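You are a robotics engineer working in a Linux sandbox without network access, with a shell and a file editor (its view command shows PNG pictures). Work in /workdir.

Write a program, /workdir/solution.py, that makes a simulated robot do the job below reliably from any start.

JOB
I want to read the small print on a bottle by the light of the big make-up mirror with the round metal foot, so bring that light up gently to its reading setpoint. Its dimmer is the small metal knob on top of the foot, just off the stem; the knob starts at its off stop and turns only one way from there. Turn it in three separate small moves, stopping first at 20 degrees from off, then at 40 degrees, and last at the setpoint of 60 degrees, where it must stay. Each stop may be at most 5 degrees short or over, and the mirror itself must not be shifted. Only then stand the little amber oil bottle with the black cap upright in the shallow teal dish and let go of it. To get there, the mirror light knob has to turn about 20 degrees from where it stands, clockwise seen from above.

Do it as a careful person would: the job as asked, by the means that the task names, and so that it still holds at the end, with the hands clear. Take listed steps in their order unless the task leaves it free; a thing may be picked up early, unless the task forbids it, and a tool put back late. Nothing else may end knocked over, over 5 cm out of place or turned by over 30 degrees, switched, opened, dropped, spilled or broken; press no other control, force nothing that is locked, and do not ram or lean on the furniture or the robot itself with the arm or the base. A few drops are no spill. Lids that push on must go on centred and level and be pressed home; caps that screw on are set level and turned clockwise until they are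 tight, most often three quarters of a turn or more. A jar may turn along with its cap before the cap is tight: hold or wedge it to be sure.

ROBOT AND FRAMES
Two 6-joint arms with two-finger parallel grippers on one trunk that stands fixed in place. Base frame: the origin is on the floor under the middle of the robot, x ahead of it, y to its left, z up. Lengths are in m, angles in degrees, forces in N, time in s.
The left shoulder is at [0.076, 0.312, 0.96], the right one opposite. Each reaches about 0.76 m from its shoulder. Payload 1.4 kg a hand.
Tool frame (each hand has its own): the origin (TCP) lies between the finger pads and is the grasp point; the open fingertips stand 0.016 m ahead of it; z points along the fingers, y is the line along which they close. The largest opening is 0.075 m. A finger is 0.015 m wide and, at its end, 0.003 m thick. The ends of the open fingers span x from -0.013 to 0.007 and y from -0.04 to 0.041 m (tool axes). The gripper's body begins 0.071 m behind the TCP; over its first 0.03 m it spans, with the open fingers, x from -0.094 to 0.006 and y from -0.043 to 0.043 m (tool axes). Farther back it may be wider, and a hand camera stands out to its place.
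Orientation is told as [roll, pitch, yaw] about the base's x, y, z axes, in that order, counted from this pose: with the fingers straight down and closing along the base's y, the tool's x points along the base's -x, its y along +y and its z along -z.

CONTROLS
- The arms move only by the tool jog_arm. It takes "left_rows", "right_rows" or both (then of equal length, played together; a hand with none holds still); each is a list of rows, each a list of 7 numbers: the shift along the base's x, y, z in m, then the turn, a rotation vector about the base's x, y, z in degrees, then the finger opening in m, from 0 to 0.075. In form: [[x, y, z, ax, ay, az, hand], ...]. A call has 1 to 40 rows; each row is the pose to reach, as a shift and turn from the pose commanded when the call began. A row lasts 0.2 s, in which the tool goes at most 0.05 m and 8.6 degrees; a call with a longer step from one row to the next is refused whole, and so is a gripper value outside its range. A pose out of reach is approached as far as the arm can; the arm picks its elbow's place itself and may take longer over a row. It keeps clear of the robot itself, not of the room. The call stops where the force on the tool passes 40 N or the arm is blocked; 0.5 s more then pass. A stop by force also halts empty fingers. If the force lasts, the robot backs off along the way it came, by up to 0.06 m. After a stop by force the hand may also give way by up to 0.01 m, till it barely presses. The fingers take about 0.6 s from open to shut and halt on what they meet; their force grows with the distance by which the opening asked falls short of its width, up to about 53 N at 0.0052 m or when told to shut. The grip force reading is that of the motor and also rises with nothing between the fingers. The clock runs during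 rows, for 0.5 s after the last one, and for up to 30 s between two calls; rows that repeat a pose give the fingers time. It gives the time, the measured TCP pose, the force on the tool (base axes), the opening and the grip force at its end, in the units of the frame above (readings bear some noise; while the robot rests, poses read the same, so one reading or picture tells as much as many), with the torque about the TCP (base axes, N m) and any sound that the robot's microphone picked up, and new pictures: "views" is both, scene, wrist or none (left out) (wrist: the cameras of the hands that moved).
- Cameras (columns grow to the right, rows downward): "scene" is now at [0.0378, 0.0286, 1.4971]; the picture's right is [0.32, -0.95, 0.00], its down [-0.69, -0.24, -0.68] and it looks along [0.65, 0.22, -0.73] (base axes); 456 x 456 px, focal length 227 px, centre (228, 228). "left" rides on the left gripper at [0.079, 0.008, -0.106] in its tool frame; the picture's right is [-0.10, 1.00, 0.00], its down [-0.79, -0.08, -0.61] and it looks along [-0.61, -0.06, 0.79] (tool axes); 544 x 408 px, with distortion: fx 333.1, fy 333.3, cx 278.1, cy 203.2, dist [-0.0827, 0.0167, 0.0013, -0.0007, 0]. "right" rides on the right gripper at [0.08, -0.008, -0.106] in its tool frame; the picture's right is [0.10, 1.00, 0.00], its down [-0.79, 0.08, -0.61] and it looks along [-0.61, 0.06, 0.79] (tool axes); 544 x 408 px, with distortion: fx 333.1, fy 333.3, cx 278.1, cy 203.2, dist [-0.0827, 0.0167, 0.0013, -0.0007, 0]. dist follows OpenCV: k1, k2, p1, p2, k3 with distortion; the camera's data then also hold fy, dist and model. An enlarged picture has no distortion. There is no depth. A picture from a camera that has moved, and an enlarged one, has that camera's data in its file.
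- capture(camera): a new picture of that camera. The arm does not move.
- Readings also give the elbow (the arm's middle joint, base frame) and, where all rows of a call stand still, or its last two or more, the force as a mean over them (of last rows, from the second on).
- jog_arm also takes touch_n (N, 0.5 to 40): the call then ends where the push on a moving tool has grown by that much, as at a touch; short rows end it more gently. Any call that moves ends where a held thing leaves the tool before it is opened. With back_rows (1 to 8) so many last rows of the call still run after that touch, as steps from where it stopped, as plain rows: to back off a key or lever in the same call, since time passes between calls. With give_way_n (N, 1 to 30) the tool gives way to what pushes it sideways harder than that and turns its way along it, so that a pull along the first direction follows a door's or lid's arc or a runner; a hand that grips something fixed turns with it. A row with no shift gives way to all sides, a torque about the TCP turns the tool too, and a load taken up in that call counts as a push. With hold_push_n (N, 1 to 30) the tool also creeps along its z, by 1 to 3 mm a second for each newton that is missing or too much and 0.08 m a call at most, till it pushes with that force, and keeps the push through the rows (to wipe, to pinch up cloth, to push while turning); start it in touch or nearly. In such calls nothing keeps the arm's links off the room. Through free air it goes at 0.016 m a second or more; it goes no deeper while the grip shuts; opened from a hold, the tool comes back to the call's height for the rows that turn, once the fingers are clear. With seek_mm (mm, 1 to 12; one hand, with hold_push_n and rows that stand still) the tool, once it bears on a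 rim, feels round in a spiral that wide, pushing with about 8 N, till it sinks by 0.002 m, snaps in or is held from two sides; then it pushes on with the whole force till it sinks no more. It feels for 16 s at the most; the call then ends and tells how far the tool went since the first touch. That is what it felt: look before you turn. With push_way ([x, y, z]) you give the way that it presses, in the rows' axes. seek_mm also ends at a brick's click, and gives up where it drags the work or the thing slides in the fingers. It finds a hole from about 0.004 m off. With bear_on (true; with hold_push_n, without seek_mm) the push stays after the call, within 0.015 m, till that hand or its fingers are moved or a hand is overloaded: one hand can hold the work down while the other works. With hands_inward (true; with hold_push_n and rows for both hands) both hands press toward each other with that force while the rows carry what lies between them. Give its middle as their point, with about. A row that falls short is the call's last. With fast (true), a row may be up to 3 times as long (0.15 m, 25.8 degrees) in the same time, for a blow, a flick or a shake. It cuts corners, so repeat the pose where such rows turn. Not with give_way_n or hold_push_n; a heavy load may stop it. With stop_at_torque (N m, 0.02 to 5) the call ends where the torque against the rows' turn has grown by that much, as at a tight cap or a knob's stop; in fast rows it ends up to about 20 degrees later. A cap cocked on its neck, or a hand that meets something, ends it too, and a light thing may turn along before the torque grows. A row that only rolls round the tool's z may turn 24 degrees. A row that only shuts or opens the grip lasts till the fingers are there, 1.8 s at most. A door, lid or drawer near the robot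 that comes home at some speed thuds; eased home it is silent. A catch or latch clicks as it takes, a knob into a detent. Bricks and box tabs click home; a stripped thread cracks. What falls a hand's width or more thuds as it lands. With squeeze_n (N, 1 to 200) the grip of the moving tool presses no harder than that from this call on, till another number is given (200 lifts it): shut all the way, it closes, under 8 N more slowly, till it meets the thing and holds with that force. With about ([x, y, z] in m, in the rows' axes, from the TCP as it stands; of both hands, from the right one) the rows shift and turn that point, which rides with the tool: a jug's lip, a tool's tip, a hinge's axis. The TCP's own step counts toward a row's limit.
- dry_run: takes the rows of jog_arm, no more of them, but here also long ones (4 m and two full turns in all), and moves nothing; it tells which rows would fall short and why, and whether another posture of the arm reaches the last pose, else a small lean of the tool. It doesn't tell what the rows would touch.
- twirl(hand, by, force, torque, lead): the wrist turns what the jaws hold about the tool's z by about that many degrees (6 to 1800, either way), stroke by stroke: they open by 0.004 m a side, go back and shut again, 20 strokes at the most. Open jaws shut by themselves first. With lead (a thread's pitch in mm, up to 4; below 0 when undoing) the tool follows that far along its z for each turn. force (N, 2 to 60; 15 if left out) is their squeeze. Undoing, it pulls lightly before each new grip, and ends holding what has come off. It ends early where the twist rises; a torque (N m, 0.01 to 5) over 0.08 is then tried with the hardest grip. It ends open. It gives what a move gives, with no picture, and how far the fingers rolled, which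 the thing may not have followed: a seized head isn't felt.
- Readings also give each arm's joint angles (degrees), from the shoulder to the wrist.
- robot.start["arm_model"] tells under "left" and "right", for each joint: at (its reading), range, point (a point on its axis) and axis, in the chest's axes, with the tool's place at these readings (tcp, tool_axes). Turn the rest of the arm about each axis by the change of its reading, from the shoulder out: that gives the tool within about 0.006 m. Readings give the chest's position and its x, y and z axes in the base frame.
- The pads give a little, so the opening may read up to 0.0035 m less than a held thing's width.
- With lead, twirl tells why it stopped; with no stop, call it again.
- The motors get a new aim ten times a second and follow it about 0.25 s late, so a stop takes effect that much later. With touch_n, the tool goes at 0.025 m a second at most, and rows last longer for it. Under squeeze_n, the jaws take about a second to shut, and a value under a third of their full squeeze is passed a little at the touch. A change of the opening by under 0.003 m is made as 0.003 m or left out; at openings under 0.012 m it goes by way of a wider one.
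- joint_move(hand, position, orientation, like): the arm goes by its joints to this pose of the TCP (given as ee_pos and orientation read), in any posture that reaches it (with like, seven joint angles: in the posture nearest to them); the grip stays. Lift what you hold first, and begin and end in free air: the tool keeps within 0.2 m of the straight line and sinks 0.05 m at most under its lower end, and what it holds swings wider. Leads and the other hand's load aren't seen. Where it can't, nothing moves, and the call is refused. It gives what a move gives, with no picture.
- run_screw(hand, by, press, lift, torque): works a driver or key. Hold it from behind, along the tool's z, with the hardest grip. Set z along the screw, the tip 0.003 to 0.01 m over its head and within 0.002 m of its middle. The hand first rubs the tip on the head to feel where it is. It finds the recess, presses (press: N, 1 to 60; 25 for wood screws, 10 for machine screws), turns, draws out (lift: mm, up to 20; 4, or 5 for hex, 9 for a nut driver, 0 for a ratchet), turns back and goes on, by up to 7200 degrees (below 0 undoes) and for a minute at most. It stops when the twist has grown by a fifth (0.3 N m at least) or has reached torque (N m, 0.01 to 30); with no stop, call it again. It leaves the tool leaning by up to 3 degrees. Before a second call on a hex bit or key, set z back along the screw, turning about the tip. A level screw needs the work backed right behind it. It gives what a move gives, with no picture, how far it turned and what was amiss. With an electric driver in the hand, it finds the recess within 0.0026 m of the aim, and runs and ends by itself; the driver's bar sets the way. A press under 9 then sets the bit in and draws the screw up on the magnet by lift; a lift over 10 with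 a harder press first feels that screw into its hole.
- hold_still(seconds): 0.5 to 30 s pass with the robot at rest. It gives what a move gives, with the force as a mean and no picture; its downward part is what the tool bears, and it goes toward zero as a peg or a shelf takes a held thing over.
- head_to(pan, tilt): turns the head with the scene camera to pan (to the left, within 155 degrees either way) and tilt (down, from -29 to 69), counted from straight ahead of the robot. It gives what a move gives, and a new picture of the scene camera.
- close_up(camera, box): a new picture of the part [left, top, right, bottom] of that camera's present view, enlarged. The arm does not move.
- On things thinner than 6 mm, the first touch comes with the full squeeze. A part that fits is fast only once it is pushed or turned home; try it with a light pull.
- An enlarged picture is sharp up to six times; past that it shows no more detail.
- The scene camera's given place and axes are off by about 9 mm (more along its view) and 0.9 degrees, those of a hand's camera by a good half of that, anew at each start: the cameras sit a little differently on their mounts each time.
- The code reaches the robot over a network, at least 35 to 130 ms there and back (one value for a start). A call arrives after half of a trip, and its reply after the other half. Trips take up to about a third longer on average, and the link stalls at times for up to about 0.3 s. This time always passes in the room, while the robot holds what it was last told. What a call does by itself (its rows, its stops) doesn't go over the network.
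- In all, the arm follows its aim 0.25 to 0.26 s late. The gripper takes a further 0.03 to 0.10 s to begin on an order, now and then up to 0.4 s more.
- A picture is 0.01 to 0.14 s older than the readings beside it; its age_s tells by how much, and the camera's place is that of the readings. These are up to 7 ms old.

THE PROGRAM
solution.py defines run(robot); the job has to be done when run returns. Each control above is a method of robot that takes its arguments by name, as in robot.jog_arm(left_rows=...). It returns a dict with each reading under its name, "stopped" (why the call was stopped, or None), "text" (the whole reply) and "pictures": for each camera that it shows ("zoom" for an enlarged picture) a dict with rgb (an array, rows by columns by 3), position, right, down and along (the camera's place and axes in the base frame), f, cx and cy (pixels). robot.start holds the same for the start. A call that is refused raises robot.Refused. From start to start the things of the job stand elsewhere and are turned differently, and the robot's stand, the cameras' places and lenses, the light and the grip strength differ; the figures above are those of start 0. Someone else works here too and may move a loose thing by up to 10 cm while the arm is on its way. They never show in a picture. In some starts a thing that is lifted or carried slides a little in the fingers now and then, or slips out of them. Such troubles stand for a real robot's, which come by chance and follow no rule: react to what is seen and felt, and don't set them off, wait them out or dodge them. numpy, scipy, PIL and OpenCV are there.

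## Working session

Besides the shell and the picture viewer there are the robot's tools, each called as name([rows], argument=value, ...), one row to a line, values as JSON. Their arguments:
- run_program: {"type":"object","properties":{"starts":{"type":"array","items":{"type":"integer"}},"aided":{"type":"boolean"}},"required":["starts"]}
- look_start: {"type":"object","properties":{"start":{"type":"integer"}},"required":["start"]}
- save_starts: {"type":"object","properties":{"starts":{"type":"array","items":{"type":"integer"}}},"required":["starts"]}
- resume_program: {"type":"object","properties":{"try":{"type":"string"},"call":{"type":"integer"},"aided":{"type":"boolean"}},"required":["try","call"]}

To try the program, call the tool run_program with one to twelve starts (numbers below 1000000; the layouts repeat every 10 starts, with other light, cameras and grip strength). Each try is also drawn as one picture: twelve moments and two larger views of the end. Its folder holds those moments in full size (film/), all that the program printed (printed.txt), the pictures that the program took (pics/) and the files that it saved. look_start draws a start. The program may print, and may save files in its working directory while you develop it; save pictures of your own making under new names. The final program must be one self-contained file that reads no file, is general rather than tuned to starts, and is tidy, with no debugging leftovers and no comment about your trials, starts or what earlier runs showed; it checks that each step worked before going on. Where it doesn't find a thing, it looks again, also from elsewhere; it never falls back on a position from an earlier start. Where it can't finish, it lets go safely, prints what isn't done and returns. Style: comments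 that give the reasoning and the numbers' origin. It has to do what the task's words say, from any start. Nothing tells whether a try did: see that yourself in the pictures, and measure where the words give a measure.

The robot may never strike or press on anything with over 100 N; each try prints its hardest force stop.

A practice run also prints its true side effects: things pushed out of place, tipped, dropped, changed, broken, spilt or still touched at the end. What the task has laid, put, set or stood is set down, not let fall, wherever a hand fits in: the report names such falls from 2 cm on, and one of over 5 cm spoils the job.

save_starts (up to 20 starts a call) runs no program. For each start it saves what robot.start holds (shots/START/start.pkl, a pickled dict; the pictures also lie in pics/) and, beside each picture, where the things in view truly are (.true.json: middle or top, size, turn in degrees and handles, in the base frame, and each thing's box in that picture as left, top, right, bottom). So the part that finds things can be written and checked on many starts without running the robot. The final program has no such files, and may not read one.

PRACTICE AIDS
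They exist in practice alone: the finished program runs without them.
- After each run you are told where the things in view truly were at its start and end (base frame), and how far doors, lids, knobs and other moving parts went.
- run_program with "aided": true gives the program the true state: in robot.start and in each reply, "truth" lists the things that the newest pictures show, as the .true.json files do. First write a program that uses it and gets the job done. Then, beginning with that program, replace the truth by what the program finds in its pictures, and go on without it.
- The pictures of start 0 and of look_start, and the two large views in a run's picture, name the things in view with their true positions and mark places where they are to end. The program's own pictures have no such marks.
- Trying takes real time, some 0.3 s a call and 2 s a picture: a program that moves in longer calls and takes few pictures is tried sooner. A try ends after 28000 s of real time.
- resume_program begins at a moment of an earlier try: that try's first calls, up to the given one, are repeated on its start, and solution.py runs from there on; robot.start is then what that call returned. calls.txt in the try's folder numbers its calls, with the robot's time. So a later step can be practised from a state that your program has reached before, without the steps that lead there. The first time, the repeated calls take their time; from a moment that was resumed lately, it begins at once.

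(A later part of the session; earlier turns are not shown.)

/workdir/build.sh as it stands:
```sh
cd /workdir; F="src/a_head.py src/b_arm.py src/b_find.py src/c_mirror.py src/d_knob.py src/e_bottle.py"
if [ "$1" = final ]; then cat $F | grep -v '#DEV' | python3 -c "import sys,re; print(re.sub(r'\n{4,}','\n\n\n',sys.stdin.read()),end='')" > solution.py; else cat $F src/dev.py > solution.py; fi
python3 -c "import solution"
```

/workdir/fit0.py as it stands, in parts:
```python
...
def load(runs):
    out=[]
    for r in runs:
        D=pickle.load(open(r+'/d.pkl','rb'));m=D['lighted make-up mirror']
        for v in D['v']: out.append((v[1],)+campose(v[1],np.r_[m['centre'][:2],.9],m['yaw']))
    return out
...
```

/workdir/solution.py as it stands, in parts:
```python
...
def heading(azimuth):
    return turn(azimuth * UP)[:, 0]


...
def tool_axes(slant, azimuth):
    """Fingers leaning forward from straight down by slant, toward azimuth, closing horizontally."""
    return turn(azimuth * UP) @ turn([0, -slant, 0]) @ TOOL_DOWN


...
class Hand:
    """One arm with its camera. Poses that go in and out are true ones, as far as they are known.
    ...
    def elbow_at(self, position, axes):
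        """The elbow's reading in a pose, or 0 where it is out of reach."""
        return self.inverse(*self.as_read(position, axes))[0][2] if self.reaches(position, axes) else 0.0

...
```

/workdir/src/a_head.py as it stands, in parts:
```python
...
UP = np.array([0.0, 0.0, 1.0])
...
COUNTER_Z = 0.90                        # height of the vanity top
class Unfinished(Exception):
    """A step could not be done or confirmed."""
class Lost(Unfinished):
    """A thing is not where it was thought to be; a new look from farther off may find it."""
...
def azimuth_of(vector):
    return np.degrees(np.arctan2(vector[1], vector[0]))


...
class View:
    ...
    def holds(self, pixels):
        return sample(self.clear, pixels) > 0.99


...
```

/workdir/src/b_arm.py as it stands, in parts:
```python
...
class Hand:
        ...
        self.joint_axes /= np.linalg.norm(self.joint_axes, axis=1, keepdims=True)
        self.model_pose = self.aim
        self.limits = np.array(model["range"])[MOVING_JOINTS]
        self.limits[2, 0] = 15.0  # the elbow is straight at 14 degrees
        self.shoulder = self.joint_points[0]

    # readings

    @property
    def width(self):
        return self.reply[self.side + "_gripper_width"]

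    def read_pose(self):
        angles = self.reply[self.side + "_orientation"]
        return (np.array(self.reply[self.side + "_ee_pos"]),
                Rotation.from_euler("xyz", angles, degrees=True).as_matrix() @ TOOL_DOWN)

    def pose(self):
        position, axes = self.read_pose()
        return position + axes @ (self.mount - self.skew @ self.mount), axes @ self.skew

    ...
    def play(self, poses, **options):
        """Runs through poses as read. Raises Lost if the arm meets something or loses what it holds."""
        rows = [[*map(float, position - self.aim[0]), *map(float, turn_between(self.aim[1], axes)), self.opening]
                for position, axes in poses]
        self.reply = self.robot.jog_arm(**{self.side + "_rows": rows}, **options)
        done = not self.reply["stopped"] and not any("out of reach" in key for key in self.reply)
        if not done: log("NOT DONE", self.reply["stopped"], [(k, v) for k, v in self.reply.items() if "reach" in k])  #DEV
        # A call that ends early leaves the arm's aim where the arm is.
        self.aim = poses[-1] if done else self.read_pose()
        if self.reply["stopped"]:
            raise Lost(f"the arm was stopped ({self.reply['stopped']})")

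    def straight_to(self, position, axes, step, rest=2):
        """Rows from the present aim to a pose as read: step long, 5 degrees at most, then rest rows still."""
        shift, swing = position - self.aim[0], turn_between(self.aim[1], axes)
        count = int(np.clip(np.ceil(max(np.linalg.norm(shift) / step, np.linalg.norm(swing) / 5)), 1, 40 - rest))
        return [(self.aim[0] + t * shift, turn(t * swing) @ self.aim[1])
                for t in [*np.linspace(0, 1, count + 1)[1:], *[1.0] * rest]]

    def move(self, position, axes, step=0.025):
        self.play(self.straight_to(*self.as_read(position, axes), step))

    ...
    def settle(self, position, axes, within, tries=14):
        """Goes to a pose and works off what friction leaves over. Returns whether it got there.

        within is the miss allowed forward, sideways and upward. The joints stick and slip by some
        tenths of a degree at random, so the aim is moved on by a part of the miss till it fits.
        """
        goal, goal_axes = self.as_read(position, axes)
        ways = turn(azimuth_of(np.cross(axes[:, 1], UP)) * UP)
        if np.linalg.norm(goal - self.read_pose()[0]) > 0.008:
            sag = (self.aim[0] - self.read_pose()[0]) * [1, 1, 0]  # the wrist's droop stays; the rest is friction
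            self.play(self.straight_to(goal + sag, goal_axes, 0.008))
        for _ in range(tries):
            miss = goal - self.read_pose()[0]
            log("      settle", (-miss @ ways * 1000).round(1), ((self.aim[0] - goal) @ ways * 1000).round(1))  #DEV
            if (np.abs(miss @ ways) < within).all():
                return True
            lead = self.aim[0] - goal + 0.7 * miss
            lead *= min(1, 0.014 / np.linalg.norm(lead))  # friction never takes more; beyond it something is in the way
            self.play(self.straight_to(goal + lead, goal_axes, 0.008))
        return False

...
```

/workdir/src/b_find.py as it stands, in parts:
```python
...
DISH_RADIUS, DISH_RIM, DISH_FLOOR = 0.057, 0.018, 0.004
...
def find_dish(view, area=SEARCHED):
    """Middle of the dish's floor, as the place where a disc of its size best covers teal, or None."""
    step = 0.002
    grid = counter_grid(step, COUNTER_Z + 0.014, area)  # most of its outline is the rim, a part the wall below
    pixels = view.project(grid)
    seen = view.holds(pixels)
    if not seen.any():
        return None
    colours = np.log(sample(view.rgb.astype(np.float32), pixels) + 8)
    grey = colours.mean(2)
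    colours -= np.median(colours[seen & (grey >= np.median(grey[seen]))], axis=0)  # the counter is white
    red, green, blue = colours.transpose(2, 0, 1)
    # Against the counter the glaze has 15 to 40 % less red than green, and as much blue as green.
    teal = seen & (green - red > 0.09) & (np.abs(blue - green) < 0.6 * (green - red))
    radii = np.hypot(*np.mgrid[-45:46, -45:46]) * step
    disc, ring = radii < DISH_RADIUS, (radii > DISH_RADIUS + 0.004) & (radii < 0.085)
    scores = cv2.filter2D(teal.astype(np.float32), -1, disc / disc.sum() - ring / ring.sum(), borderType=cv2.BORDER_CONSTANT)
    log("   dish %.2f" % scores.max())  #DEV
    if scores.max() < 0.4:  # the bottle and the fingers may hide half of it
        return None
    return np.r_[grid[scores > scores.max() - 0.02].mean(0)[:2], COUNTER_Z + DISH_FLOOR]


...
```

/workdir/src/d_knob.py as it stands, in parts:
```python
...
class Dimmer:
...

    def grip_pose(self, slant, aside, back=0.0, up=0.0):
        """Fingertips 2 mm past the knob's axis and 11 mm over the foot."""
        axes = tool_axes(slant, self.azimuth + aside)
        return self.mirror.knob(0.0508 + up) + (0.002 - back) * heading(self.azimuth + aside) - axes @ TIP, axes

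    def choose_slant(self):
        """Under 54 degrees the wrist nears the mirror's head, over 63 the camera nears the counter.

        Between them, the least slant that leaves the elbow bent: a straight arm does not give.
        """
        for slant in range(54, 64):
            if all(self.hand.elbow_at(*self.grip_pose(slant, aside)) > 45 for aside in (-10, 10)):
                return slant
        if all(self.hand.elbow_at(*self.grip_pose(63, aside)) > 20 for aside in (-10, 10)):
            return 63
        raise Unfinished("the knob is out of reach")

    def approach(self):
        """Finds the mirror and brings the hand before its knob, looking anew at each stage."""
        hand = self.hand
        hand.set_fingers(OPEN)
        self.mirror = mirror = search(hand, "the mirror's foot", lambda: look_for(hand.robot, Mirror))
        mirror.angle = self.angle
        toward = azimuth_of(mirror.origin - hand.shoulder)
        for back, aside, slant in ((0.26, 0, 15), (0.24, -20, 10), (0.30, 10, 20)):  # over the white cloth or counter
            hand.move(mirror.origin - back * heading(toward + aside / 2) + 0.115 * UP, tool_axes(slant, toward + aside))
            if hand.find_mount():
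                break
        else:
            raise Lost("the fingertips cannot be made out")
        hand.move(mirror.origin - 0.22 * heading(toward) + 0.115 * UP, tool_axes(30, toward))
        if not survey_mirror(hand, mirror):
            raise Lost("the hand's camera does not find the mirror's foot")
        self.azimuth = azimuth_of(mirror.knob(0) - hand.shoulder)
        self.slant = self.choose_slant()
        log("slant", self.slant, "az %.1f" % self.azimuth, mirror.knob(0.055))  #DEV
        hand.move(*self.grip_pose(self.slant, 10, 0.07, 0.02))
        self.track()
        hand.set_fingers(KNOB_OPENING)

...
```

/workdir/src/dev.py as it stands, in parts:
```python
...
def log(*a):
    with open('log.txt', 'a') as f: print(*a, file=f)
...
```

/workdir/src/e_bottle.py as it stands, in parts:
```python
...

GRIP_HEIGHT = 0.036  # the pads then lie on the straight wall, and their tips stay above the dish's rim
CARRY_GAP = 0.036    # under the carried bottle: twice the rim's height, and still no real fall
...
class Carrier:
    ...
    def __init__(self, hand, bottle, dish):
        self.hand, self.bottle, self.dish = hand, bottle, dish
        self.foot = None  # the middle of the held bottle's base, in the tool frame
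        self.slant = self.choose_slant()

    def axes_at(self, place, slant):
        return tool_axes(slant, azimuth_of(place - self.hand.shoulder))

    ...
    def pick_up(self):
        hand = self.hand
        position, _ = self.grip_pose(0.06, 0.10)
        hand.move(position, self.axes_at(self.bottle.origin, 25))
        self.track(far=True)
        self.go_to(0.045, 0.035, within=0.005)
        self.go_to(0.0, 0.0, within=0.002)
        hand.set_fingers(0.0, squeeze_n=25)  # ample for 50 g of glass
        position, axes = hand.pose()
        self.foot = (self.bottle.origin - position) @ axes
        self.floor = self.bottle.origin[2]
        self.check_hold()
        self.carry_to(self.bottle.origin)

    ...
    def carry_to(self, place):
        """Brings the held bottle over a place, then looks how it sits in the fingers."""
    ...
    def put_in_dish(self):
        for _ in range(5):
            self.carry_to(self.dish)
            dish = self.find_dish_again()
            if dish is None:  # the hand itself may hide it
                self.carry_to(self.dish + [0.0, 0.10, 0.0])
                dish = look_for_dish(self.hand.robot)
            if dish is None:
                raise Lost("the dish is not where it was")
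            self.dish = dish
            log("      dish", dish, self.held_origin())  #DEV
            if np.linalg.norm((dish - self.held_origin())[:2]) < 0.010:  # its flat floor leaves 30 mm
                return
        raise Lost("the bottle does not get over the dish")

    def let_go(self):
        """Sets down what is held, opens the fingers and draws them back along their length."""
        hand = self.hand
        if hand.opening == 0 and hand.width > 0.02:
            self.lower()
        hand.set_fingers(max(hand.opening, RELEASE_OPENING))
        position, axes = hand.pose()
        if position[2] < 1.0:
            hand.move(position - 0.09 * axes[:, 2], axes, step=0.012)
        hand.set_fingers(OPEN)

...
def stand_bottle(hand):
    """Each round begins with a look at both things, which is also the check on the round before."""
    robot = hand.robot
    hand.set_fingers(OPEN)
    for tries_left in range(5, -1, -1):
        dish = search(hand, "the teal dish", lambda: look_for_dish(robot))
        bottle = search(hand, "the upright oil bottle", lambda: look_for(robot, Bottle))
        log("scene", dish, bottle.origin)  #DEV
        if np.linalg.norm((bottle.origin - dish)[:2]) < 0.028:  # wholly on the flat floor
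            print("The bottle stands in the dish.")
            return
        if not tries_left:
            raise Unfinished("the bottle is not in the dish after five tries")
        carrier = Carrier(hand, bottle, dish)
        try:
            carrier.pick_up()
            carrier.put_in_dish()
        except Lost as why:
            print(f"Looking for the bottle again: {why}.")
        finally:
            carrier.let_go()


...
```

run_program(starts=[32,18,41], aided=true)

```text
start 32: the program ran to its end; ended at 251 s after 227 calls; force stops 0; side effects: none; picture: runs/011_start32/film.png
truly, at the start (base frame, m): oil dropper bottle middle [0.596, 0.085, 0.94], turned -51.0 degrees; ring dish middle [0.689, 0.241, 0.909], turned -62.0 degrees; white face cloth middle [0.538, 0.347, 0.907], its own corners [[0.484, 0.185, 0.905], [0.485, 0.191, 0.91], [0.696, 0.405, 0.908], [0.692, 0.405, 0.903]], 50% lying open; corner cupboard inner door middle [0.323, 0.368, 0.592], turned to 0.0 degrees (shut 0.0, open 100.0); lid middle [0.596, 0.085, 0.974], turned -51.0 degrees; top vanity drawer middle [0.691, 0.186, 0.771], slid to 0.0 (shut 0.0, open 0.38)
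truly, at the end (base frame, m): oil dropper bottle middle [0.703, 0.236, 0.944], turned -34.0 degrees; ring dish middle [0.689, 0.241, 0.909], turned -62.0 degrees; white face cloth middle [0.538, 0.347, 0.907], its own corners [[0.484, 0.185, 0.905], [0.485, 0.191, 0.91], [0.696, 0.405, 0.908], [0.692, 0.405, 0.903]], 50% lying open; lid middle [0.703, 0.236, 0.978], turned -34.0 degrees; lighted make-up mirror middle [0.738, 0.494, 1.096], turned -57.0 degrees; basin plug middle [0.495, 0.562, 0.751], turned -51.0 degrees; toothpaste tube middle [0.581, 0.678, 0.912], turned 127.0 degrees; power flosser middle [0.691, 0.632, 1.036], turned -39.0 degrees; hand soap bottle middle [0.615, 0.733, 0.982], turned -31.0 degrees; lighted mirror head middle [0.738, 0.494, 1.282], turned to 29.6 degrees (shut -10.0, open 32.0)
truly, parts that move: corner cupboard inner door turns from 0 (shut) to 100 (open) degrees: 0 at the start, 0 to 0 on the way, 0 at the end; top vanity drawer slides from 0 (shut) to 380 (open) mm: 0 at the start, 0 to 0 on the way, 0 at the end; soap pump slides from 0 (shut) to 12 (open) mm: -0 at the start, -0 to -0 on the way, -0 at the end; corner tap lever turns from 0 (shut) to 24 (open) degrees: -0 at the start, -0 to -0 on the way, -0 at the end; lighted mirror head turns from -10 (shut) to 32 (open) degrees: 29.6 at the start, 29.6 to 29.6 on the way, 29.6 at the end; mirror light knob turns from 0 (shut) to 90 (open) degrees: 0 at the start, 0 to 59.9 on the way, 59.9 at the end; flosser button slides from 0 (shut) to 2 (open) mm: -0 at the start, -0 to -0 on the way, -0 at the end; second vanity drawer slides from 0 (shut) to 380 (open) mm: 0 at the start, 0 to 0 on the way, 0 at the end
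The knob has stopped at 20.3 degrees.
The knob has stopped at 39.7 degrees.
The knob has stopped at 59.4 degrees.
Looking for the bottle again: the bottle does not get over the dish.
The bottle stands in the dish.

start 18: the program ran to its end; ended at 212 s after 171 calls; force stops 0; side effects: none; picture: runs/011_start18/film.png
truly, at the start (base frame, m): oil dropper bottle middle [0.399, 0.058, 0.94], turned -97.0 degrees; ring dish middle [0.521, 0.013, 0.909], turned -128.0 degrees; white face cloth middle [0.545, 0.283, 0.907], its own corners [[0.392, 0.209, 0.905], [0.397, 0.212, 0.91], [0.698, 0.21, 0.908], [0.695, 0.213, 0.903]], 50% lying open; lid middle [0.399, 0.058, 0.974], turned -97.0 degrees; main cupboard inner door middle [0.322, -0.289, 0.592], turned to 0.0 degrees (shut 0.0, open 100.0); bandage box middle [0.644, -0.142, 0.951], turned -97.0 degrees; wrapped bandage middle [0.65, -0.142, 0.944], its own corners [[0.609, -0.122, 0.902], [0.606, -0.152, 0.902], [0.677, -0.16, 0.996], [0.68, -0.131, 0.996]], 68% lying open; corner cupboard inner door middle [0.411, 0.452, 0.592], turned to 0.0 degrees (shut 0.0, open 100.0); top vanity drawer middle [0.537, 0.061, 0.771], slid to 0.0 (shut 0.0, open 0.38); swab jar middle [0.771, -0.333, 0.955], turned -97.0 degrees; white stand mirror middle [0.769, -0.196, 1.054], turned -91.0 degrees; basin plug middle [0.537, -0.641, 0.751], turned -97.0 degrees; swab jar lid middle [0.771, -0.333, 1.026], turned -97.0 degrees; tall pad jar middle [0.767, -0.429, 0.985], turned -97.0 degrees; main tap lever middle [0.722, -0.518, 1.01], turned to -0.0 degrees (shut 0.0, open 24.0); tall pad jar lid middle [0.767, -0.429, 1.081], turned -97.0 degrees
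truly, at the end (base frame, m): oil dropper bottle middle [0.53, 0.013, 0.944], turned -97.0 degrees; ring dish middle [0.521, 0.013, 0.909], turned -128.0 degrees; white face cloth middle [0.545, 0.283, 0.907], its own corners [[0.392, 0.209, 0.905], [0.397, 0.212, 0.91], [0.698, 0.21, 0.908], [0.695, 0.213, 0.903]], 50% lying open; main cupboard inner door middle [0.322, -0.289, 0.592], turned to 0.0 degrees (shut 0.0, open 100.0); bandage box middle [0.644, -0.142, 0.951], turned -97.0 degrees; wrapped bandage middle [0.65, -0.142, 0.944], its own corners [[0.609, -0.122, 0.902], [0.606, -0.152, 0.902], [0.677, -0.16, 0.996], [0.68, -0.131, 0.996]], 68% lying open; lid middle [0.53, 0.013, 0.978], turned -97.0 degrees; swab jar middle [0.771, -0.333, 0.955], turned -97.0 degrees; white stand mirror middle [0.769, -0.196, 1.054], turned -91.0 degrees; top vanity drawer middle [0.537, 0.061, 0.771], slid to 0.0 (shut 0.0, open 0.38); swab jar lid middle [0.771, -0.333, 1.026], turned -97.0 degrees; tall pad jar middle [0.767, -0.429, 0.985], turned -97.0 degrees; main tap lever middle [0.722, -0.518, 1.01], turned to -0.0 degrees (shut 0.0, open 24.0); basin plug middle [0.67, 0.464, 0.751], turned -97.0 degrees; lighted make-up mirror middle [0.79, 0.242, 1.096], turned -102.0 degrees; tall pad jar lid middle [0.767, -0.429, 1.081], turned -97.0 degrees
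truly, parts that move: main cupboard inner door turns from 0 (shut) to 100 (open) degrees: 0 at the start, 0 to 0 on the way, 0 at the end; corner cupboard inner door turns from 0 (shut) to 100 (open) degrees: 0 at the start, 0 to 0 on the way, 0 at the end; top vanity drawer slides from 0 (shut) to 380 (open) mm: 0 at the start, 0 to 0 on the way, 0 at the end; main tap lever turns from 0 (shut) to 24 (open) degrees: -0 at the start, -0 to -0 on the way, -0 at the end; mirror light knob turns from 0 (shut) to 90 (open) degrees: 0 at the start, 0 to 60.8 on the way, 60.8 at the end; flosser button slides from 0 (shut) to 2 (open) mm: -0 at the start, -0 to -0 on the way, -0 at the end; lighted mirror head turns from -10 (shut) to 32 (open) degrees: 29.6 at the start, 29.6 to 29.6 on the way, 29.6 at the end; soap pump slides from 0 (shut) to 12 (open) mm: -0 at the start, -0 to -0 on the way, -0 at the end
The knob has stopped at 21.5 degrees.
The knob has stopped at 40.7 degrees.
The knob has stopped at 60.6 degrees.
The bottle stands in the dish.

start 41: the program ran to its end; ended at 194 s after 169 calls; force stops 0; side effects: none; picture: runs/011_start41/film.png
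truly, at the start (base frame, m): oil dropper bottle middle [0.413, 0.151, 0.94], turned -83.0 degrees; ring dish middle [0.572, 0.117, 0.909], turned -147.0 degrees; white face cloth middle [0.503, 0.403, 0.907], its own corners [[0.371, 0.295, 0.905], [0.375, 0.3, 0.91], [0.669, 0.368, 0.908], [0.665, 0.371, 0.903]], 50% lying open; main cupboard inner door middle [0.42, -0.205, 0.592], turned to 0.0 degrees (shut 0.0, open 100.0); lid middle [0.413, 0.151, 0.974], turned -83.0 degrees; main cupboard outer door middle [0.463, -0.57, 0.592], turned to 0.0 degrees (shut 0.0, open 92.0)
truly, at the end (base frame, m): oil dropper bottle middle [0.583, 0.111, 0.944], turned -80.0 degrees; ring dish middle [0.572, 0.117, 0.909], turned -147.0 degrees; white face cloth middle [0.503, 0.403, 0.907], its own corners [[0.371, 0.295, 0.905], [0.375, 0.3, 0.91], [0.669, 0.368, 0.908], [0.665, 0.371, 0.903]], 50% lying open; main cupboard inner door middle [0.42, -0.205, 0.592], turned to 0.0 degrees (shut 0.0, open 100.0); lid middle [0.583, 0.111, 0.978], turned -80.0 degrees; lighted make-up mirror middle [0.751, 0.421, 1.096], turned -89.0 degrees; top vanity drawer middle [0.547, 0.186, 0.771], slid to 0.0 (shut 0.0, open 0.38); basin plug middle [0.582, 0.609, 0.751], turned -83.0 degrees; lighted mirror head middle [0.751, 0.421, 1.282], turned to 29.6 degrees (shut -10.0, open 32.0); power flosser middle [0.785, 0.563, 1.036], turned -71.0 degrees; main cupboard outer door middle [0.463, -0.57, 0.592], turned to 0.0 degrees (shut 0.0, open 92.0); flosser base middle [0.785, 0.563, 0.912], turned -83.0 degrees; mirror cord middle [0.838, 0.318, 1.041]
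truly, parts that move: main cupboard inner door turns from 0 (shut) to 100 (open) degrees: 0 at the start, 0 to 0 on the way, 0 at the end; main cupboard outer door turns from 0 (shut) to 92 (open) degrees: 0 at the start, 0 to 0 on the way, 0 at the end; top vanity drawer slides from 0 (shut) to 380 (open) mm: 0 at the start, 0 to 0 on the way, 0 at the end; lighted mirror head turns from -10 (shut) to 32 (open) degrees: 29.6 at the start, 29.6 to 29.6 on the way, 29.6 at the end; mirror light knob turns from 0 (shut) to 90 (open) degrees: 0 at the start, 0 to 60.7 on the way, 60.7 at the end; flosser button slides from 0 (shut) to 2 (open) mm: -0 at the start, -0 to -0 on the way, -0 at the end; soap pump slides from 0 (shut) to 12 (open) mm: -0 at the start, -0 to -0 on the way, -0 at the end; second vanity drawer slides from 0 (shut) to 380 (open) mm: 0 at the start, 0 to 0 on the way, 0 at the end
The knob has stopped at 20.2 degrees.
The knob has stopped at 41.7 degrees.
The knob has stopped at 60.4 degrees.
The bottle stands in the dish.
```

```bash
cd /workdir; cat > sm.py <<'E'
import sys,glob,re,numpy as np
for d in sorted(glob.glob(f'/workdir/runs/{sys.argv[1]}*')):
    L=open(d+'/log.txt').read(); g=lambda p:[float(x) for x in re.findall(p,L)]
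    tr=g(r'track s ([-\d.]+)'); bs=g(r'bottle s ([-\d.]+)'); vec=lambda p:np.array([[float(x) for x in m.split()] for m in re.findall(p,L)])
    j=vec(r'jump \[([^\]]+)\]'); rd=[np.ptp([float(x) for x in m.split()]) for m in re.findall(r'RESULT [-\d.]+ \[([^\]]+)\]',L)]
    print(d.split('start')[1],'conf',g(r'confirm Mirror .* ([-\d.]+)\n'),'srv',g(r'survey ([-\d.]+)'),'sl',g(r'slant (\d+)'),'trk n%d min %.2f'%(len(tr),min(tr+[9])),'res',g(r'RESULT ([-\d.]+)'),'ptp %.1f'%max(rd+[0]),
      'jump xy %.1f z %.1f'%((np.hypot(j[:,0],j[:,1]).max(),np.abs(j[:,2]).max()) if len(j) else (0,0)),'bot n%d min %.2f'%(len(bs),min(bs+[9])),'dish min %.2f'%min(g(r'dish ([\d.]+)\n')+[9]),'ND',L.count('NOT DONE'),'settles',L.count('settle'))
E
python3 sm.py 011; sed -n '/^scene/,$p' runs/011_start32/log.txt | cut -c1-150 | grep -v settle | tr -s ' ' | head -60;  grep -e 'NOT DONE' -e '>>' runs/011*/log.txt | cut -c1-250
```

```text
18 conf [0.57] srv [0.61] sl [60.0] trk n24 min 0.55 res [21.5, 40.7, 60.6] ptp 0.7 jump xy 0.5 z 2.1 bot n6 min 0.74 dish min 0.70 ND 1 settles 64
32 conf [0.53] srv [0.63] sl [55.0] trk n24 min 0.55 res [20.3, 39.7, 59.4] ptp 0.5 jump xy 0.7 z 0.7 bot n9 min 0.67 dish min 0.50 ND 61 settles 113
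41 conf [0.52] srv [0.54] sl [54.0] trk n25 min 0.55 res [20.2, 41.7, 60.4] ptp 1.4 jump xy 1.4 z 0.7 bot n5 min 0.70 dish min 0.82 ND 0 settles 66
scene [0.698 0.256 0.904] [0.6035 0.0971 0.9 ]
NOT DONE None [('left hand out of reach, approached as far as the arm can', 'row 12 (row 12: joint 4 at its end (1 is at the shoulder); short by 0.009
 bottle s 0.81 turn [-0. -2.5 0. ] shift [ 2.1 -7.6 4.6]
 origin [0.6055 0.0894 0.9046] TRUE [0.596, 0.085, 0.94]
 bottle s 0.85 turn [ 0.9 -0.6 -0. ] shift [-1.5 0.2 2.1]
 origin [0.604 0.0896 0.9068] TRUE [0.596, 0.085, 0.94]
 bottle s 0.68 turn [-0.1 0.7 -0. ] shift [-3. 1.8 -2.6]
 origin [0.6011 0.0914 0.9042] TRUE [0.596, 0.085, 0.94]
 bottle s 0.70 turn [-1.6 -0. 0. ] shift [-1.1 -2.4 0.5]
 foot [32.3 1.8 20.1] [32.3 0.5 19.9] 0.0304
 bottle s 0.67 turn [-1.8 0.4 0. ] shift [-0.6 -1.3 -0.7]
 foot [32.3 0.5 19.9] [32.3 0.6 19.9] 0.0304
 dish 0.55
 dish [0.711 0.247 0.904] [0.6949 0.2533 0.9366]
NOT DONE None [('left hand out of reach, approached as far as the arm can', 'row 1 (row 1: the arm is stretched; short by 0.007 m and 0.0 degrees)')]
NOT DONE None [('left hand out of reach, approached as far as the arm can', 'row 1 (row 1: the arm is stretched; short by 0.006 m and 0.0 degrees)')]
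NOT DONE None [('left hand out of reach, approached as far as the arm can', 'row 1 (row 1: the arm is stretched; short by 0.005 m and 0.0 degrees)')]
NOT DONE None [('left hand out of reach, approached as far as the arm can', 'row 1 (row 1: the arm is stretched; short by 0.005 m and 0.0 degrees)')]
NOT DONE None [('left hand out of reach, approached as far as the arm can', 'row 2 (row 2: the arm is stretched; short by 0.008 m and 1.0 degrees)')]
NOT DONE None [('left hand out of reach, approached as far as the arm can', 'row 1 (row 1: the arm is stretched; short by 0.005 m and 0.0 degrees)')]
NOT DONE None [('left hand out of reach, approached as far as the arm can', 'row 1 (row 1: the arm is stretched; short by 0.004 m and 0.0 degrees)')]
NOT DONE None [('left hand out of reach, approached as far as the arm can', 'row 1 (row 1: the arm is stretched; short by 0.005 m and 0.0 degrees)')]
NOT DONE None [('left hand out of reach, approached as far as the arm can', 'row 1 (row 1: the arm is stretched; short by 0.005 m and 0.0 degrees)')]
NOT DONE None [('left hand out of reach, approached as far as the arm can', 'row 1 (row 1: the arm is stretched; short by 0.005 m and 0.0 degrees)')]
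NOT DONE None [('left hand out of reach, approached as far as the arm can', 'row 1 (row 1: the arm is stretched; short by 0.004 m and 0.0 degrees)')]
NOT DONE None [('left hand out of reach, approached as far as the arm can', 'row 1 (row 1: the arm is stretched; short by 0.004 m and 0.0 degrees)')]
NOT DONE None [('left hand out of reach, approached as far as the arm can', 'row 1 (row 1: the arm is stretched; short by 0.004 m and 0.0 degrees)')]
NOT DONE None [('left hand out of reach, approached as far as the arm can', 'row 1 (row 1: the arm is stretched; short by 0.005 m and 0.0 degrees)')]
NOT DONE None [('left hand out of reach, approached as far as the arm can', 'row 1 (row 1: the arm is stretched; short by 0.004 m and 0.0 degrees)')]
 bottle s 0.68 turn [-1.4 0.7 0. ] shift [-0.6 -1.1 -1.4]
 foot [32.3 0.6 19.9] [32.3 0.5 20. ] 0.0304
 dish 0.52
 dish [0.7112 0.2448 0.904 ] [0.6994 0.2503 0.9338]
NOT DONE None [('left hand out of reach, approached as far as the arm can', 'row 1 (row 1: the arm is stretched; short by 0.007 m and 0.0 degrees)')]
NOT DONE None [('left hand out of reach, approached as far as the arm can', 'row 1 (row 1: the arm is stretched; short by 0.006 m and 0.0 degrees)')]
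NOT DONE None [('left hand out of reach, approached as far as the arm can', 'row 1 (row 1: the arm is stretched; short by 0.004 m and 0.0 degrees)')]
NOT DONE None [('left hand out of reach, approached as far as the arm can', 'row 1 (row 1: the arm is stretched; short by 0.003 m and 0.0 degrees)')]
NOT DONE None [('left hand out of reach, approached as far as the arm can', 'row 1 (row 1: the arm is stretched; short by 0.008 m and 1.0 degrees)')]
NOT DONE None [('left hand out of reach, approached as far as the arm can', 'row 1 (row 1: the arm is stretched; short by 0.009 m and 1.0 degrees)')]
NOT DONE None [('left hand out of reach, approached as far as the arm can', 'row 1 (row 1: the arm is stretched; short by 0.007 m and 1.0 degrees)')]
NOT DONE None [('left hand out of reach, approached as far as the arm can', 'row 1 (row 1: the arm is stretched; short by 0.007 m and 1.0 degrees)')]
NOT DONE None [('left hand out of reach, approached as far as the arm can', 'row 1 (row 1: the arm is stretched; short by 0.008 m and 0.0 degrees)')]
NOT DONE None [('left hand out of reach, approached as far as the arm can', 'row 1 (row 1: the arm is stretched; short by 0.009 m and 0.0 degrees)')]
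NOT DONE None [('left hand out of reach, approached as far as the arm can', 'row 1 (row 1: the arm is stretched; short by 0.008 m and 0.0 degrees)')]
NOT DONE None [('left hand out of reach, approached as far as the arm can', 'row 1 (row 1: the arm is stretched; short by 0.008 m and 0.0 degrees)')]
NOT DONE None [('left hand out of reach, approached as far as the arm can', 'row 1 (row 1: the arm is stretched; short by 0.008 m and 0.0 degrees)')]
NOT DONE None [('left hand out of reach, approached as far as the arm can', 'row 1 (row 1: the arm is stretched; short by 0.008 m and 0.0 degrees)')]
NOT DONE None [('left hand out of reach, approached as far as the arm can', 'row 1 (row 1: the arm is stretched; short by 0.007 m and 0.0 degrees)')]
 bottle s 0.68 turn [-1. 1.4 0. ] shift [-1.4 -0.7 -3. ]
 foot [32.3 0.5 20. ] [32.4 0.4 19.8] 0.0304
 dish 0.58
 dish [0.7129 0.244 0.904 ] [0.7007 0.247 0.9373]
NOT DONE None [('left hand out of reach, approached as far as the arm can', 'row 1 (row 1: the arm is stretched; short by 0.007 m and 0.0 degrees)')]
NOT DONE None [('left hand out of reach, approached as far as the arm can', 'row 1 (row 1: the arm is stretched; short by 0.005 m and 0.0 degrees)')]
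NOT DONE None [('left hand out of reach, approached as far as the arm can', 'row 1 (row 1: the arm is stretched; short by 0.004 m and 0.0 degrees)')]
NOT DONE None [('left hand out of reach, approached as far as the arm can', 'row 1 (row 1: the arm is stretched; short by 0.004 m and 0.0 degrees)')]
NOT DONE None [('left hand out of reach, approached as far as the arm can', 'row 1 (row 1: the arm is stretched; short by 0.005 m and 0.0 degrees)')]
NOT DONE None [('left hand out of reach, approached as far as the arm can', 'row 1 (row 1: the arm is stretched; short by 0.005 m and 0.0 degrees)')]
NOT DONE None [('left hand out of reach, approached as far as the arm can', 'row 1 (row 1: the arm is stretched; short by 0.005 m and 0.0 degrees)')]
NOT DONE None [('left hand out of reach, approached as far as the arm can', 'row 1 (row 1: the arm is stretched; short by 0.005 m and 0.0 degrees)')]
runs/011_start18/log.txt:NOT DONE None [('left hand out of reach, approached as far as the arm can', 'row 8 (row 8: joint 4 at its end (1 is at the shoulder); short by 0.017 m and 2.0 degrees)')]
runs/011_start32/log.txt:NOT DONE None [('left hand out of reach, approached as far as the arm can', 'row 12 (row 12: joint 4 at its end (1 is at the shoulder); short by 0.009 m and 1.0 degrees)')]
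runs/011_start32/log.txt:NOT DONE None [('left hand out of reach, approached as far as the arm can', 'row 1 (row 1: the arm is stretched; short by 0.007 m and 0.0 degrees)')]
runs/011_start32/log.txt:NOT DONE None [('left hand out of reach, approached as far as the arm can', 'row 1 (row 1: the arm is stretched; short by 0.006 m and 0.0 degrees)')]
runs/011_start32/log.txt:NOT DONE None [('left hand out of reach, approached as far as the arm can', 'row 1 (row 1: the arm is stretched; short by 0.005 m and 0.0 degrees)')]
runs/011_start32/log.txt:NOT DONE None [('left hand out of reach, approached as far as the arm can', 'row 1 (row 1: the arm is stretched; short by 0.005 m and 0.0 degrees)')]
runs/011_start32/log.txt:NOT DONE None [('left hand out of reach, approached as far as the arm can', 'row 2 (row 2: the arm is stretched; short by 0.008 m and 1.0 degrees)')]
runs/011_start32/log.txt:NOT DONE None [('left hand out of reach, approached as far as the arm can', 'row 1 (row 1: the arm is stretched; short by 0.005 m and 0.0 degrees)')]
runs/011_start32/log.txt:NOT DONE None [('left hand out of reach, approached as far as the arm can', 'row 1 (row 1: the arm is stretched; short by 0.004 m and 0.0 degrees)')]
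runs/011_start32/log.txt:NOT DONE None [('left hand out of reach, approached as far as the arm can', 'row 1 (row 1: the arm is stretched; short by 0.005 m and 0.0 degrees)')]
runs/011_start32/log.txt:NOT DONE None [('left hand out of reach, approached as far as the arm can', 'row 1 (row 1: the arm is stretched; short by 0.005 m and 0.0 degrees)')]
runs/011_start32/log.txt:NOT DONE None [('left hand out of reach, approached as far as the arm can', 'row 1 (row 1: the arm is stretched; short by 0.005 m and 0.0 degrees)')]
runs/011_start32/log.txt:NOT DONE None [('left hand out of reach, approached as far as the arm can', 'row 1 (row 1: the arm is stretched; short by 0.004 m and 0.0 degrees)')]
runs/011_start32/log.txt:NOT DONE None [('left hand out of reach, approached as far as the arm can', 'row 1 (row 1: the arm is stretched; short by 0.004 m and 0.0 degrees)')]
runs/011_start32/log.txt:NOT DONE None [('left hand out of reach, approached as far as the arm can', 'row 1 (row 1: the arm is stretched; short by 0.004 m and 0.0 degrees)')]
runs/011_start32/log.txt:NOT DONE None [('left hand out of reach, approached as far as the arm can', 'row 1 (row 1: the arm is stretched; short by 0.005 m and 0.0 degrees)')]
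runs/011_start32/log.txt:NOT DONE None [('left hand out of reach, approached as far as the arm can', 'row 1 (row 1: the arm is stretched; short by 0.004 m and 0.0 degrees)')]
runs/011_start32/log.txt:NOT DONE None [('left hand out of reach, approached as far as the arm can', 'row 1 (row 1: the arm is stretched; short by 0.007 m and 0.0 degrees)')]
runs/011_start32/log.txt:NOT DONE None [('left hand out of reach, approached as far as the arm can', 'row 1 (row 1: the arm is stretched; short by 0.006 m and 0.0 degrees)')]
runs/011_start32/log.txt:NOT DONE None [('left hand out of reach, approached as far as the arm can', 'row 1 (row 1: the arm is stretched; short by 0.004 m and 0.0 degrees)')]
runs/011_start32/log.txt:NOT DONE None [('left hand out of reach, approached as far as the arm can', 'row 1 (row 1: the arm is stretched; short by 0.003 m and 0.0 degrees)')]
runs/011_start32/log.txt:NOT DONE None [('left hand out of reach, approached as far as the arm can', 'row 1 (row 1: the arm is stretched; short by 0.008 m and 1.0 degrees)')]
runs/011_start32/log.txt:NOT DONE None [('left hand out of reach, approached as far as the arm can', 'row 1 (row 1: the arm is stretched; short by 0.009 m and 1.0 degrees)')]
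runs/011_start32/log.txt:NOT DONE None [('left hand out of reach, approached as far as the arm can', 'row 1 (row 1: the arm is stretched; short by 0.007 m and 1.0 degrees)')]
runs/011_start32/log.txt:NOT DONE None [('left hand out of reach, approached as far as the arm can', 'row 1 (row 1: the arm is stretched; short by 0.007 m and 1.0 degrees)')]
runs/011_start32/log.txt:NOT DONE None [('left hand out of reach, approached as far as the arm can', 'row 1 (row 1: the arm is stretched; short by 0.008 m and 0.0 degrees)')]
runs/011_start32/log.txt:NOT DONE None [('left hand out of reach, approached as far as the arm can', 'row 1 (row 1: the arm is stretched; short by 0.009 m and 0.0 degrees)')]
runs/011_start32/log.txt:NOT DONE None [('left hand out of reach, approached as far as the arm can', 'row 1 (row 1: the arm is stretched; short by 0.008 m and 0.0 degrees)')]
runs/011_start32/log.txt:NOT DONE None [('left hand out of reach, approached as far as the arm can', 'row 1 (row 1: the arm is stretched; short by 0.008 m and 0.0 degrees)')]
runs/011_start32/log.txt:NOT DONE None [('left hand out of reach, approached as far as the arm can', 'row 1 (row 1: the arm is stretched; short by 0.008 m and 0.0 degrees)')]
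runs/011_start32/log.txt:NOT DONE None [('left hand out of reach, approached as far as the arm can', 'row 1 (row 1: the arm is stretched; short by 0.008 m and 0.0 degrees)')]
runs/011_start32/log.txt:NOT DONE None [('left hand out of reach, approached as far as the arm can', 'row 1 (row 1: the arm is stretched; short by 0.007 m and 0.0 degrees)')]
runs/011_start32/log.txt:NOT DONE None [('left hand out of reach, approached as far as the arm can', 'row 1 (row 1: the arm is stretched; short by 0.007 m and 0.0 degrees)')]
runs/011_start32/log.txt:NOT DONE None [('left hand out of reach, approached as far as the arm can', 'row 1 (row 1: the arm is stretched; short by 0.005 m and 0.0 degrees)')]
runs/011_start32/log.txt:NOT DONE None [('left hand out of reach, approached as far as the arm can', 'row 1 (row 1: the arm is stretched; short by 0.004 m and 0.0 degrees)')]
runs/011_start32/log.txt:NOT DONE None [('left hand out of reach, approached as far as the arm can', 'row 1 (row 1: the arm is stretched; short by 0.004 m and 0.0 degrees)')]
runs/011_start32/log.txt:NOT DONE None [('left hand out of reach, approached as far as the arm can', 'row 1 (row 1: the arm is stretched; short by 0.005 m and 0.0 degrees)')]
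runs/011_start32/log.txt:NOT DONE None [('left hand out of reach, approached as far as the arm can', 'row 1 (row 1: the arm is stretched; short by 0.005 m and 0.0 degrees)')]
runs/011_start32/log.txt:NOT DONE None [('left hand out of reach, approached as far as the arm can', 'row 1 (row 1: the arm is stretched; short by 0.005 m and 0.0 degrees)')]
runs/011_start32/log.txt:NOT DONE None [('left hand out of reach, approached as far as the arm can', 'row 1 (row 1: the arm is stretched; short by 0.005 m and 0.0 degrees)')]
runs/011_start32/log.txt:NOT DONE None [('left hand out of reach, approached as far as the arm can', 'row 1 (row 1: the arm is stretched; short by 0.007 m and 0.0 degrees)')]
runs/011_start32/log.txt:NOT DONE None [('left hand out of reach, approached as far as the arm can', 'row 1 (row 1: the arm is stretched; short by 0.006 m and 0.0 degrees)')]
runs/011_start32/log.txt:NOT DONE None [('left hand out of reach, approached as far as the arm can', 'row 1 (row 1: the arm is stretched; short by 0.005 m and 0.0 degrees)')]
runs/011_start32/log.txt:NOT DONE None [('left hand out of reach, approached as far as the arm can', 'row 1 (row 1: the arm is stretched; short by 0.005 m and 0.0 degrees)')]
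runs/011_start32/log.txt:NOT DONE None [('left hand out of reach, approached as far as the arm can', 'row 1 (row 1: the arm is stretched; short by 0.005 m and 0.0 degrees)')]
runs/011_start32/log.txt:NOT DONE None [('left hand out of reach, approached as far as the arm can', 'row 1 (row 1: the arm is stretched; short by 0.005 m and 0.0 degrees)')]
runs/011_start32/log.txt:NOT DONE None [('left hand out of reach, approached as far as the arm can', 'row 1 (row 1: the arm is stretched; short by 0.005 m and 0.0 degrees)')]
runs/011_start32/log.txt:NOT DONE None [('left hand out of reach, approached as far as the arm can', 'row 1 (row 1: the arm is stretched; short by 0.007 m and 0.0 degrees)')]
runs/011_start32/log.txt:NOT DONE None [('left hand out of reach, approached as far as the arm can', 'row 1 (row 1: the arm is stretched; short by 0.005 m and 0.0 degrees)')]
runs/011_start32/log.txt:NOT DONE None [('left hand out of reach, approached as far as the arm can', 'row 1 (row 1: the arm is stretched; short by 0.005 m and 0.0 degrees)')]
runs/011_start32/log.txt:NOT DONE None [('left hand out of reach, approached as far as the arm can', 'row 1 (row 1: the arm is stretched; short by 0.005 m and 0.0 degrees)')]
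runs/011_start32/log.txt:NOT DONE None [('left hand out of reach, approached as far as the arm can', 'row 1 (row 1: the arm is stretched; short by 0.004 m and 0.0 degrees)')]
runs/011_start32/log.txt:NOT DONE None [('left hand out of reach, approached as far as the arm can', 'row 1 (row 1: the arm is stretched; short by 0.005 m and 0.0 degrees)')]
runs/011_start32/log.txt:NOT DONE None [('left hand out of reach, approached as far as the arm can', 'row 1 (row 1: the arm is stretched; short by 0.004 m and 0.0 degrees)')]
runs/011_start32/log.txt:NOT DONE None [('left hand out of reach, approached as far as the arm can', 'row 1 (row 1: the arm is stretched; short by 0.004 m and 0.0 degrees)')]
runs/011_start32/log.txt:NOT DONE None [('left hand out of reach, approached as far as the arm can', 'row 1 (row 1: the arm is stretched; short by 0.004 m and 0.0 degrees)')]
runs/011_start32/log.txt:NOT DONE None [('left hand out of reach, approached as far as the arm can', 'row 1 (row 1: the arm is stretched; short by 0.004 m and 0.0 degrees)')]
runs/011_start32/log.txt:NOT DONE None [('left hand out of reach, approached as far as the arm can', 'row 1 (row 1: the arm is stretched; short by 0.004 m and 0.0 degrees)')]
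runs/011_start32/log.txt:NOT DONE None [('left hand out of reach, approached as far as the arm can', 'row 1 (row 1: the arm is stretched; short by 0.005 m and 0.0 degrees)')]
runs/011_start32/log.txt:NOT DONE None [('left hand out of reach, approached as far as the arm can', 'row 1 (row 1: the arm is stretched; short by 0.004 m and 0.0 degrees)')]
runs/011_start32/log.txt:NOT DONE None [('left hand out of reach, approached as far as the arm can', 'row 1 (row 1: the arm is stretched; short by 0.005 m and 0.0 degrees)')]
runs/011_start32/log.txt:NOT DONE None [('left hand out of reach, approached as far as the arm can', 'row 1 (row 1: the arm is stretched; short by 0.005 m and 0.0 degrees)')]
```

```bash
cd /workdir; cat > w/ik.py <<'E'
import sys,pickle; sys.path.insert(0,'/workdir')
from solution import *
class R: start=pickle.load(open('/workdir/shots/2/start.pkl','rb'))
h=Hand(R,'left'); print(h.limits[2])
for z in (0.936,0.972,1.03):
  print('z',z,'r:',*['%4.2f'%r for r in np.arange(.24,.76,.04)])
  for s in (20,25,30,35,40,45,50,55,60):
    print('  sl',s,'   ',*['%4.0f'%h.elbow_at(np.r_[h.shoulder[:2]+r*heading(-20)[:2],z],tool_axes(s,-20)) for r in np.arange(.24,.76,.04)])
E
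python3 w/ik.py; grep -h -e down runs/011_start18/log.txt runs/011_start41/log.txt | tr -s ' ' | tr '\n' ';'
```

```text
[ 15. 175.]
z 0.936 r: 0.24 0.28 0.32 0.36 0.40 0.44 0.48 0.52 0.56 0.60 0.64 0.68 0.72
  sl 20      128  120  112  102   91   78   62   35    0    0    0    0    0
  sl 25      132  125  117  108   98   86   72   53    0    0    0    0    0
  sl 30      136  130  123  114  105   94   81   65   41    0    0    0    0
  sl 35      141  135  128  120  111  101   89   75   57    0    0    0    0
  sl 40      145  140  133  126  117  107   96   84   68   46    0    0    0
  sl 45      150  145  139  131  123  114  103   92   78   60   28    0    0
  sl 50      154  150  144  137  129  120  110   99   86   70   49    0    0
  sl 55      158  155  149  142  134  126  116  105   93   79   61   31    0
  sl 60      163  159  154  147  140  131  121  111  100   87   71   49    0
z 0.972 r: 0.24 0.28 0.32 0.36 0.40 0.44 0.48 0.52 0.56 0.60 0.64 0.68 0.72
  sl 20      120  113  105   95   84   70   51    0    0    0    0    0    0
  sl 25      124  118  110  101   91   79   63   39    0    0    0    0    0
  sl 30      129  123  116  107   98   87   73   55    0    0    0    0    0
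  sl 35      133  127  121  113  104   94   82   67   46    0    0    0    0
  sl 40      137  132  126  119  111  101   90   77   60   30    0    0    0
  sl 45      141  137  132  125  117  108   97   85   71   51    0    0    0
  sl 50      146  142  137  130  123  114  104   93   80   63   38    0    0
  sl 55      150  147  142  136  128  120  111  100   88   73   54    0    0
  sl 60      155  152  147  141  134  126  117  106   95   81   65   40    0
z 1.03 r: 0.24 0.28 0.32 0.36 0.40 0.44 0.48 0.52 0.56 0.60 0.64 0.68 0.72
  sl 20      106   99   91   80   68   50    0    0    0    0    0    0    0
  sl 25      110  104   96   87   76   62   40    0    0    0    0    0    0
  sl 30      114  109  102   94   84   72   56   24    0    0    0    0    0
  sl 35      119  114  108  100   91   80   67   48    0    0    0    0    0
  sl 40      123  119  113  106   98   88   76   61   38    0    0    0    0
  sl 45      127  124  119  112  105   96   85   72   55    0    0    0    0
  sl 50      132  129  124  118  111  103   93   81   67   46    0    0    0
  sl 55      136  134  129  124  117  109  100   89   76   60   32    0    0
  sl 60      141  138  135  129  123  115  107   96   85   70   51    0    0
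 down 10.2 5.2; down 6.8 4.6; down 2.8 4.6; down -1.1 4.5; down -5.0 4.4; down -8.8 4.2; down -12.9 4.4; down -16.8 4.3; down 2.6 12.3; down 5.2 5.7; down 2.1 4.8; down -1.6 4.5; down -5.5 4.5; down -9.3 4.3; down -13.2 4.3; down -16.9 4.0;
```

```bash
cd /workdir; python3 - <<'E'
def sub(p,*pairs):
    s=open(p).read()
    for a,b in pairs:
        assert a in s,(p,a); s=s.replace(a,b)
    open(p,'w').write(s)
sub('src/b_arm.py',
('''        """Runs through poses as read. Raises Lost if the arm meets something or loses what it holds."""''',
 '''        """Runs through poses as read and returns whether they were within reach.

        Raises Lost if the arm meets something or loses what it holds.
        """'''),
('''            raise Lost(f"the arm was stopped ({self.reply['stopped']})")
''','''            raise Lost(f"the arm was stopped ({self.reply['stopped']})")
        return done
'''),
('''            self.play(self.straight_to(goal + lead, goal_axes, 0.008))
        return False''','''            if not self.play(self.straight_to(goal + lead, goal_axes, 0.008)):
                break
        return False'''),
('''    # moves
''','''    def easiest(self, poses):
        """The first of these poses that leaves the elbow well bent, or else the one that bends it most."""
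        return max(poses, key=lambda pose: min(self.elbow_at(*pose), 40))

    # moves
'''))
sub('src/b_find.py',("COUNTER_Z + 0.014, area)  # most of its outline is the rim, a part the wall below","COUNTER_Z + DISH_RIM, area)"),
("if scores.max() < 0.4:  # the bottle and the fingers may hide half of it","if scores.max() < 0.3:  # from near by, the bottle and the picture's edge may cut off more than half"))
sub('src/d_knob.py',
('''        for back, aside, slant in ((0.26, 0, 15), (0.24, -20, 10), (0.30, 10, 20)):  # over the white cloth or counter
            hand.move(mirror.origin - back * heading(toward + aside / 2) + 0.115 * UP, tool_axes(slant, toward + aside))
''','''        for out, aside, slant in ((0.42, 0, 15), (0.40, -10, 10), (0.39, 5, 20)):  # the white cloth or counter lies behind the tips
            hand.move(np.r_[(hand.shoulder + out * heading(toward + aside))[:2], 1.02], tool_axes(slant, toward + aside))
'''),
('''        hand.move(mirror.origin - 0.22 * heading(toward) + 0.115 * UP, tool_axes(30, toward))
''','''        before = mirror.origin - 0.22 * heading(toward) + 0.115 * UP  # the whole foot shows between the fingers
        hand.move(*hand.easiest([(before, tool_axes(slant, toward)) for slant in (30, 35, 40)]))
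'''))
s=open('src/e_bottle.py').read()
a=s.index('    def choose_slant'); b=s.index('    def grip_pose')
s=s[:a]+'''    def serves(self, place, slant, elbow):
        """Whether the bottle can be carried to a place and set down with this slant and the elbow bent that much."""
        return all(self.hand.elbow_at(place + (GRIP_HEIGHT + up) * UP, self.axes_at(place, slant)) > elbow
                   for up in (0, CARRY_GAP))

    def choose_slant(self):
        """More slant reaches farther but brings the camera down: at 60 degrees it is 25 mm over the counter."""
        for elbow, slants in ((45, (40, 45, 50)), (25, (50, 55, 60))):
            for slant in slants:
                if self.serves(self.bottle.origin, slant, elbow) and self.serves(self.dish, slant, elbow):
                    return slant
        raise Unfinished("the bottle or the dish is out of reach")

'''+s[b:]
open('src/e_bottle.py','w').write(s)
sub('src/e_bottle.py',
("GRIP_HEIGHT = 0.036 ","GRIP_HEIGHT = 0.038 "),
('''        position, _ = self.grip_pose(0.06, 0.10)
        hand.move(position, self.axes_at(self.bottle.origin, 25))
''','''        # From each of these the bottle shows between the fingers, whose tips stay above its cap.
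        hand.move(*hand.easiest([(self.grip_pose(back, up)[0], self.axes_at(self.bottle.origin, slant))
                                 for back, up, slant in ((0.07, 0.10, 30), (0.09, 0.09, 38), (0.12, 0.08, 46), (0.14, 0.075, 54))]))
'''),
('''            self.dish = dish
            log(''','''            self.dish = dish
            if not self.serves(dish - 0.01 * heading(azimuth_of(dish - self.hand.shoulder)), self.slant, 20):
                raise Lost("the dish is too far for this grip")
            log('''),
("< 0.010:  # its flat floor leaves 30 mm","< 0.012:  # its flat floor leaves 30 mm"),
('''    def let_go(self):''','''    @property
    def holding(self):
        return self.hand.opening == 0 and self.hand.width > 0.02

    def let_go(self):'''),
("        if hand.opening == 0 and hand.width > 0.02:\n","        if self.holding:\n"),
('''            print(f"Looking for the bottle again: {why}.")
''','''            print(f"Starting over with the bottle: {why}.")
            if carrier.holding:
                carrier.carry_to(bottle.origin)  # where it stood there is room for it
'''),
("        self.foot = None  # the middle of the held bottle's base, in the tool frame\n","        self.foot = None  # the middle of the held bottle's base, in the tool frame\n        self.floor = COUNTER_Z  # the counter's height as the hand reckons it\n"))
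E
sh build.sh
```

```text
(no output)
```

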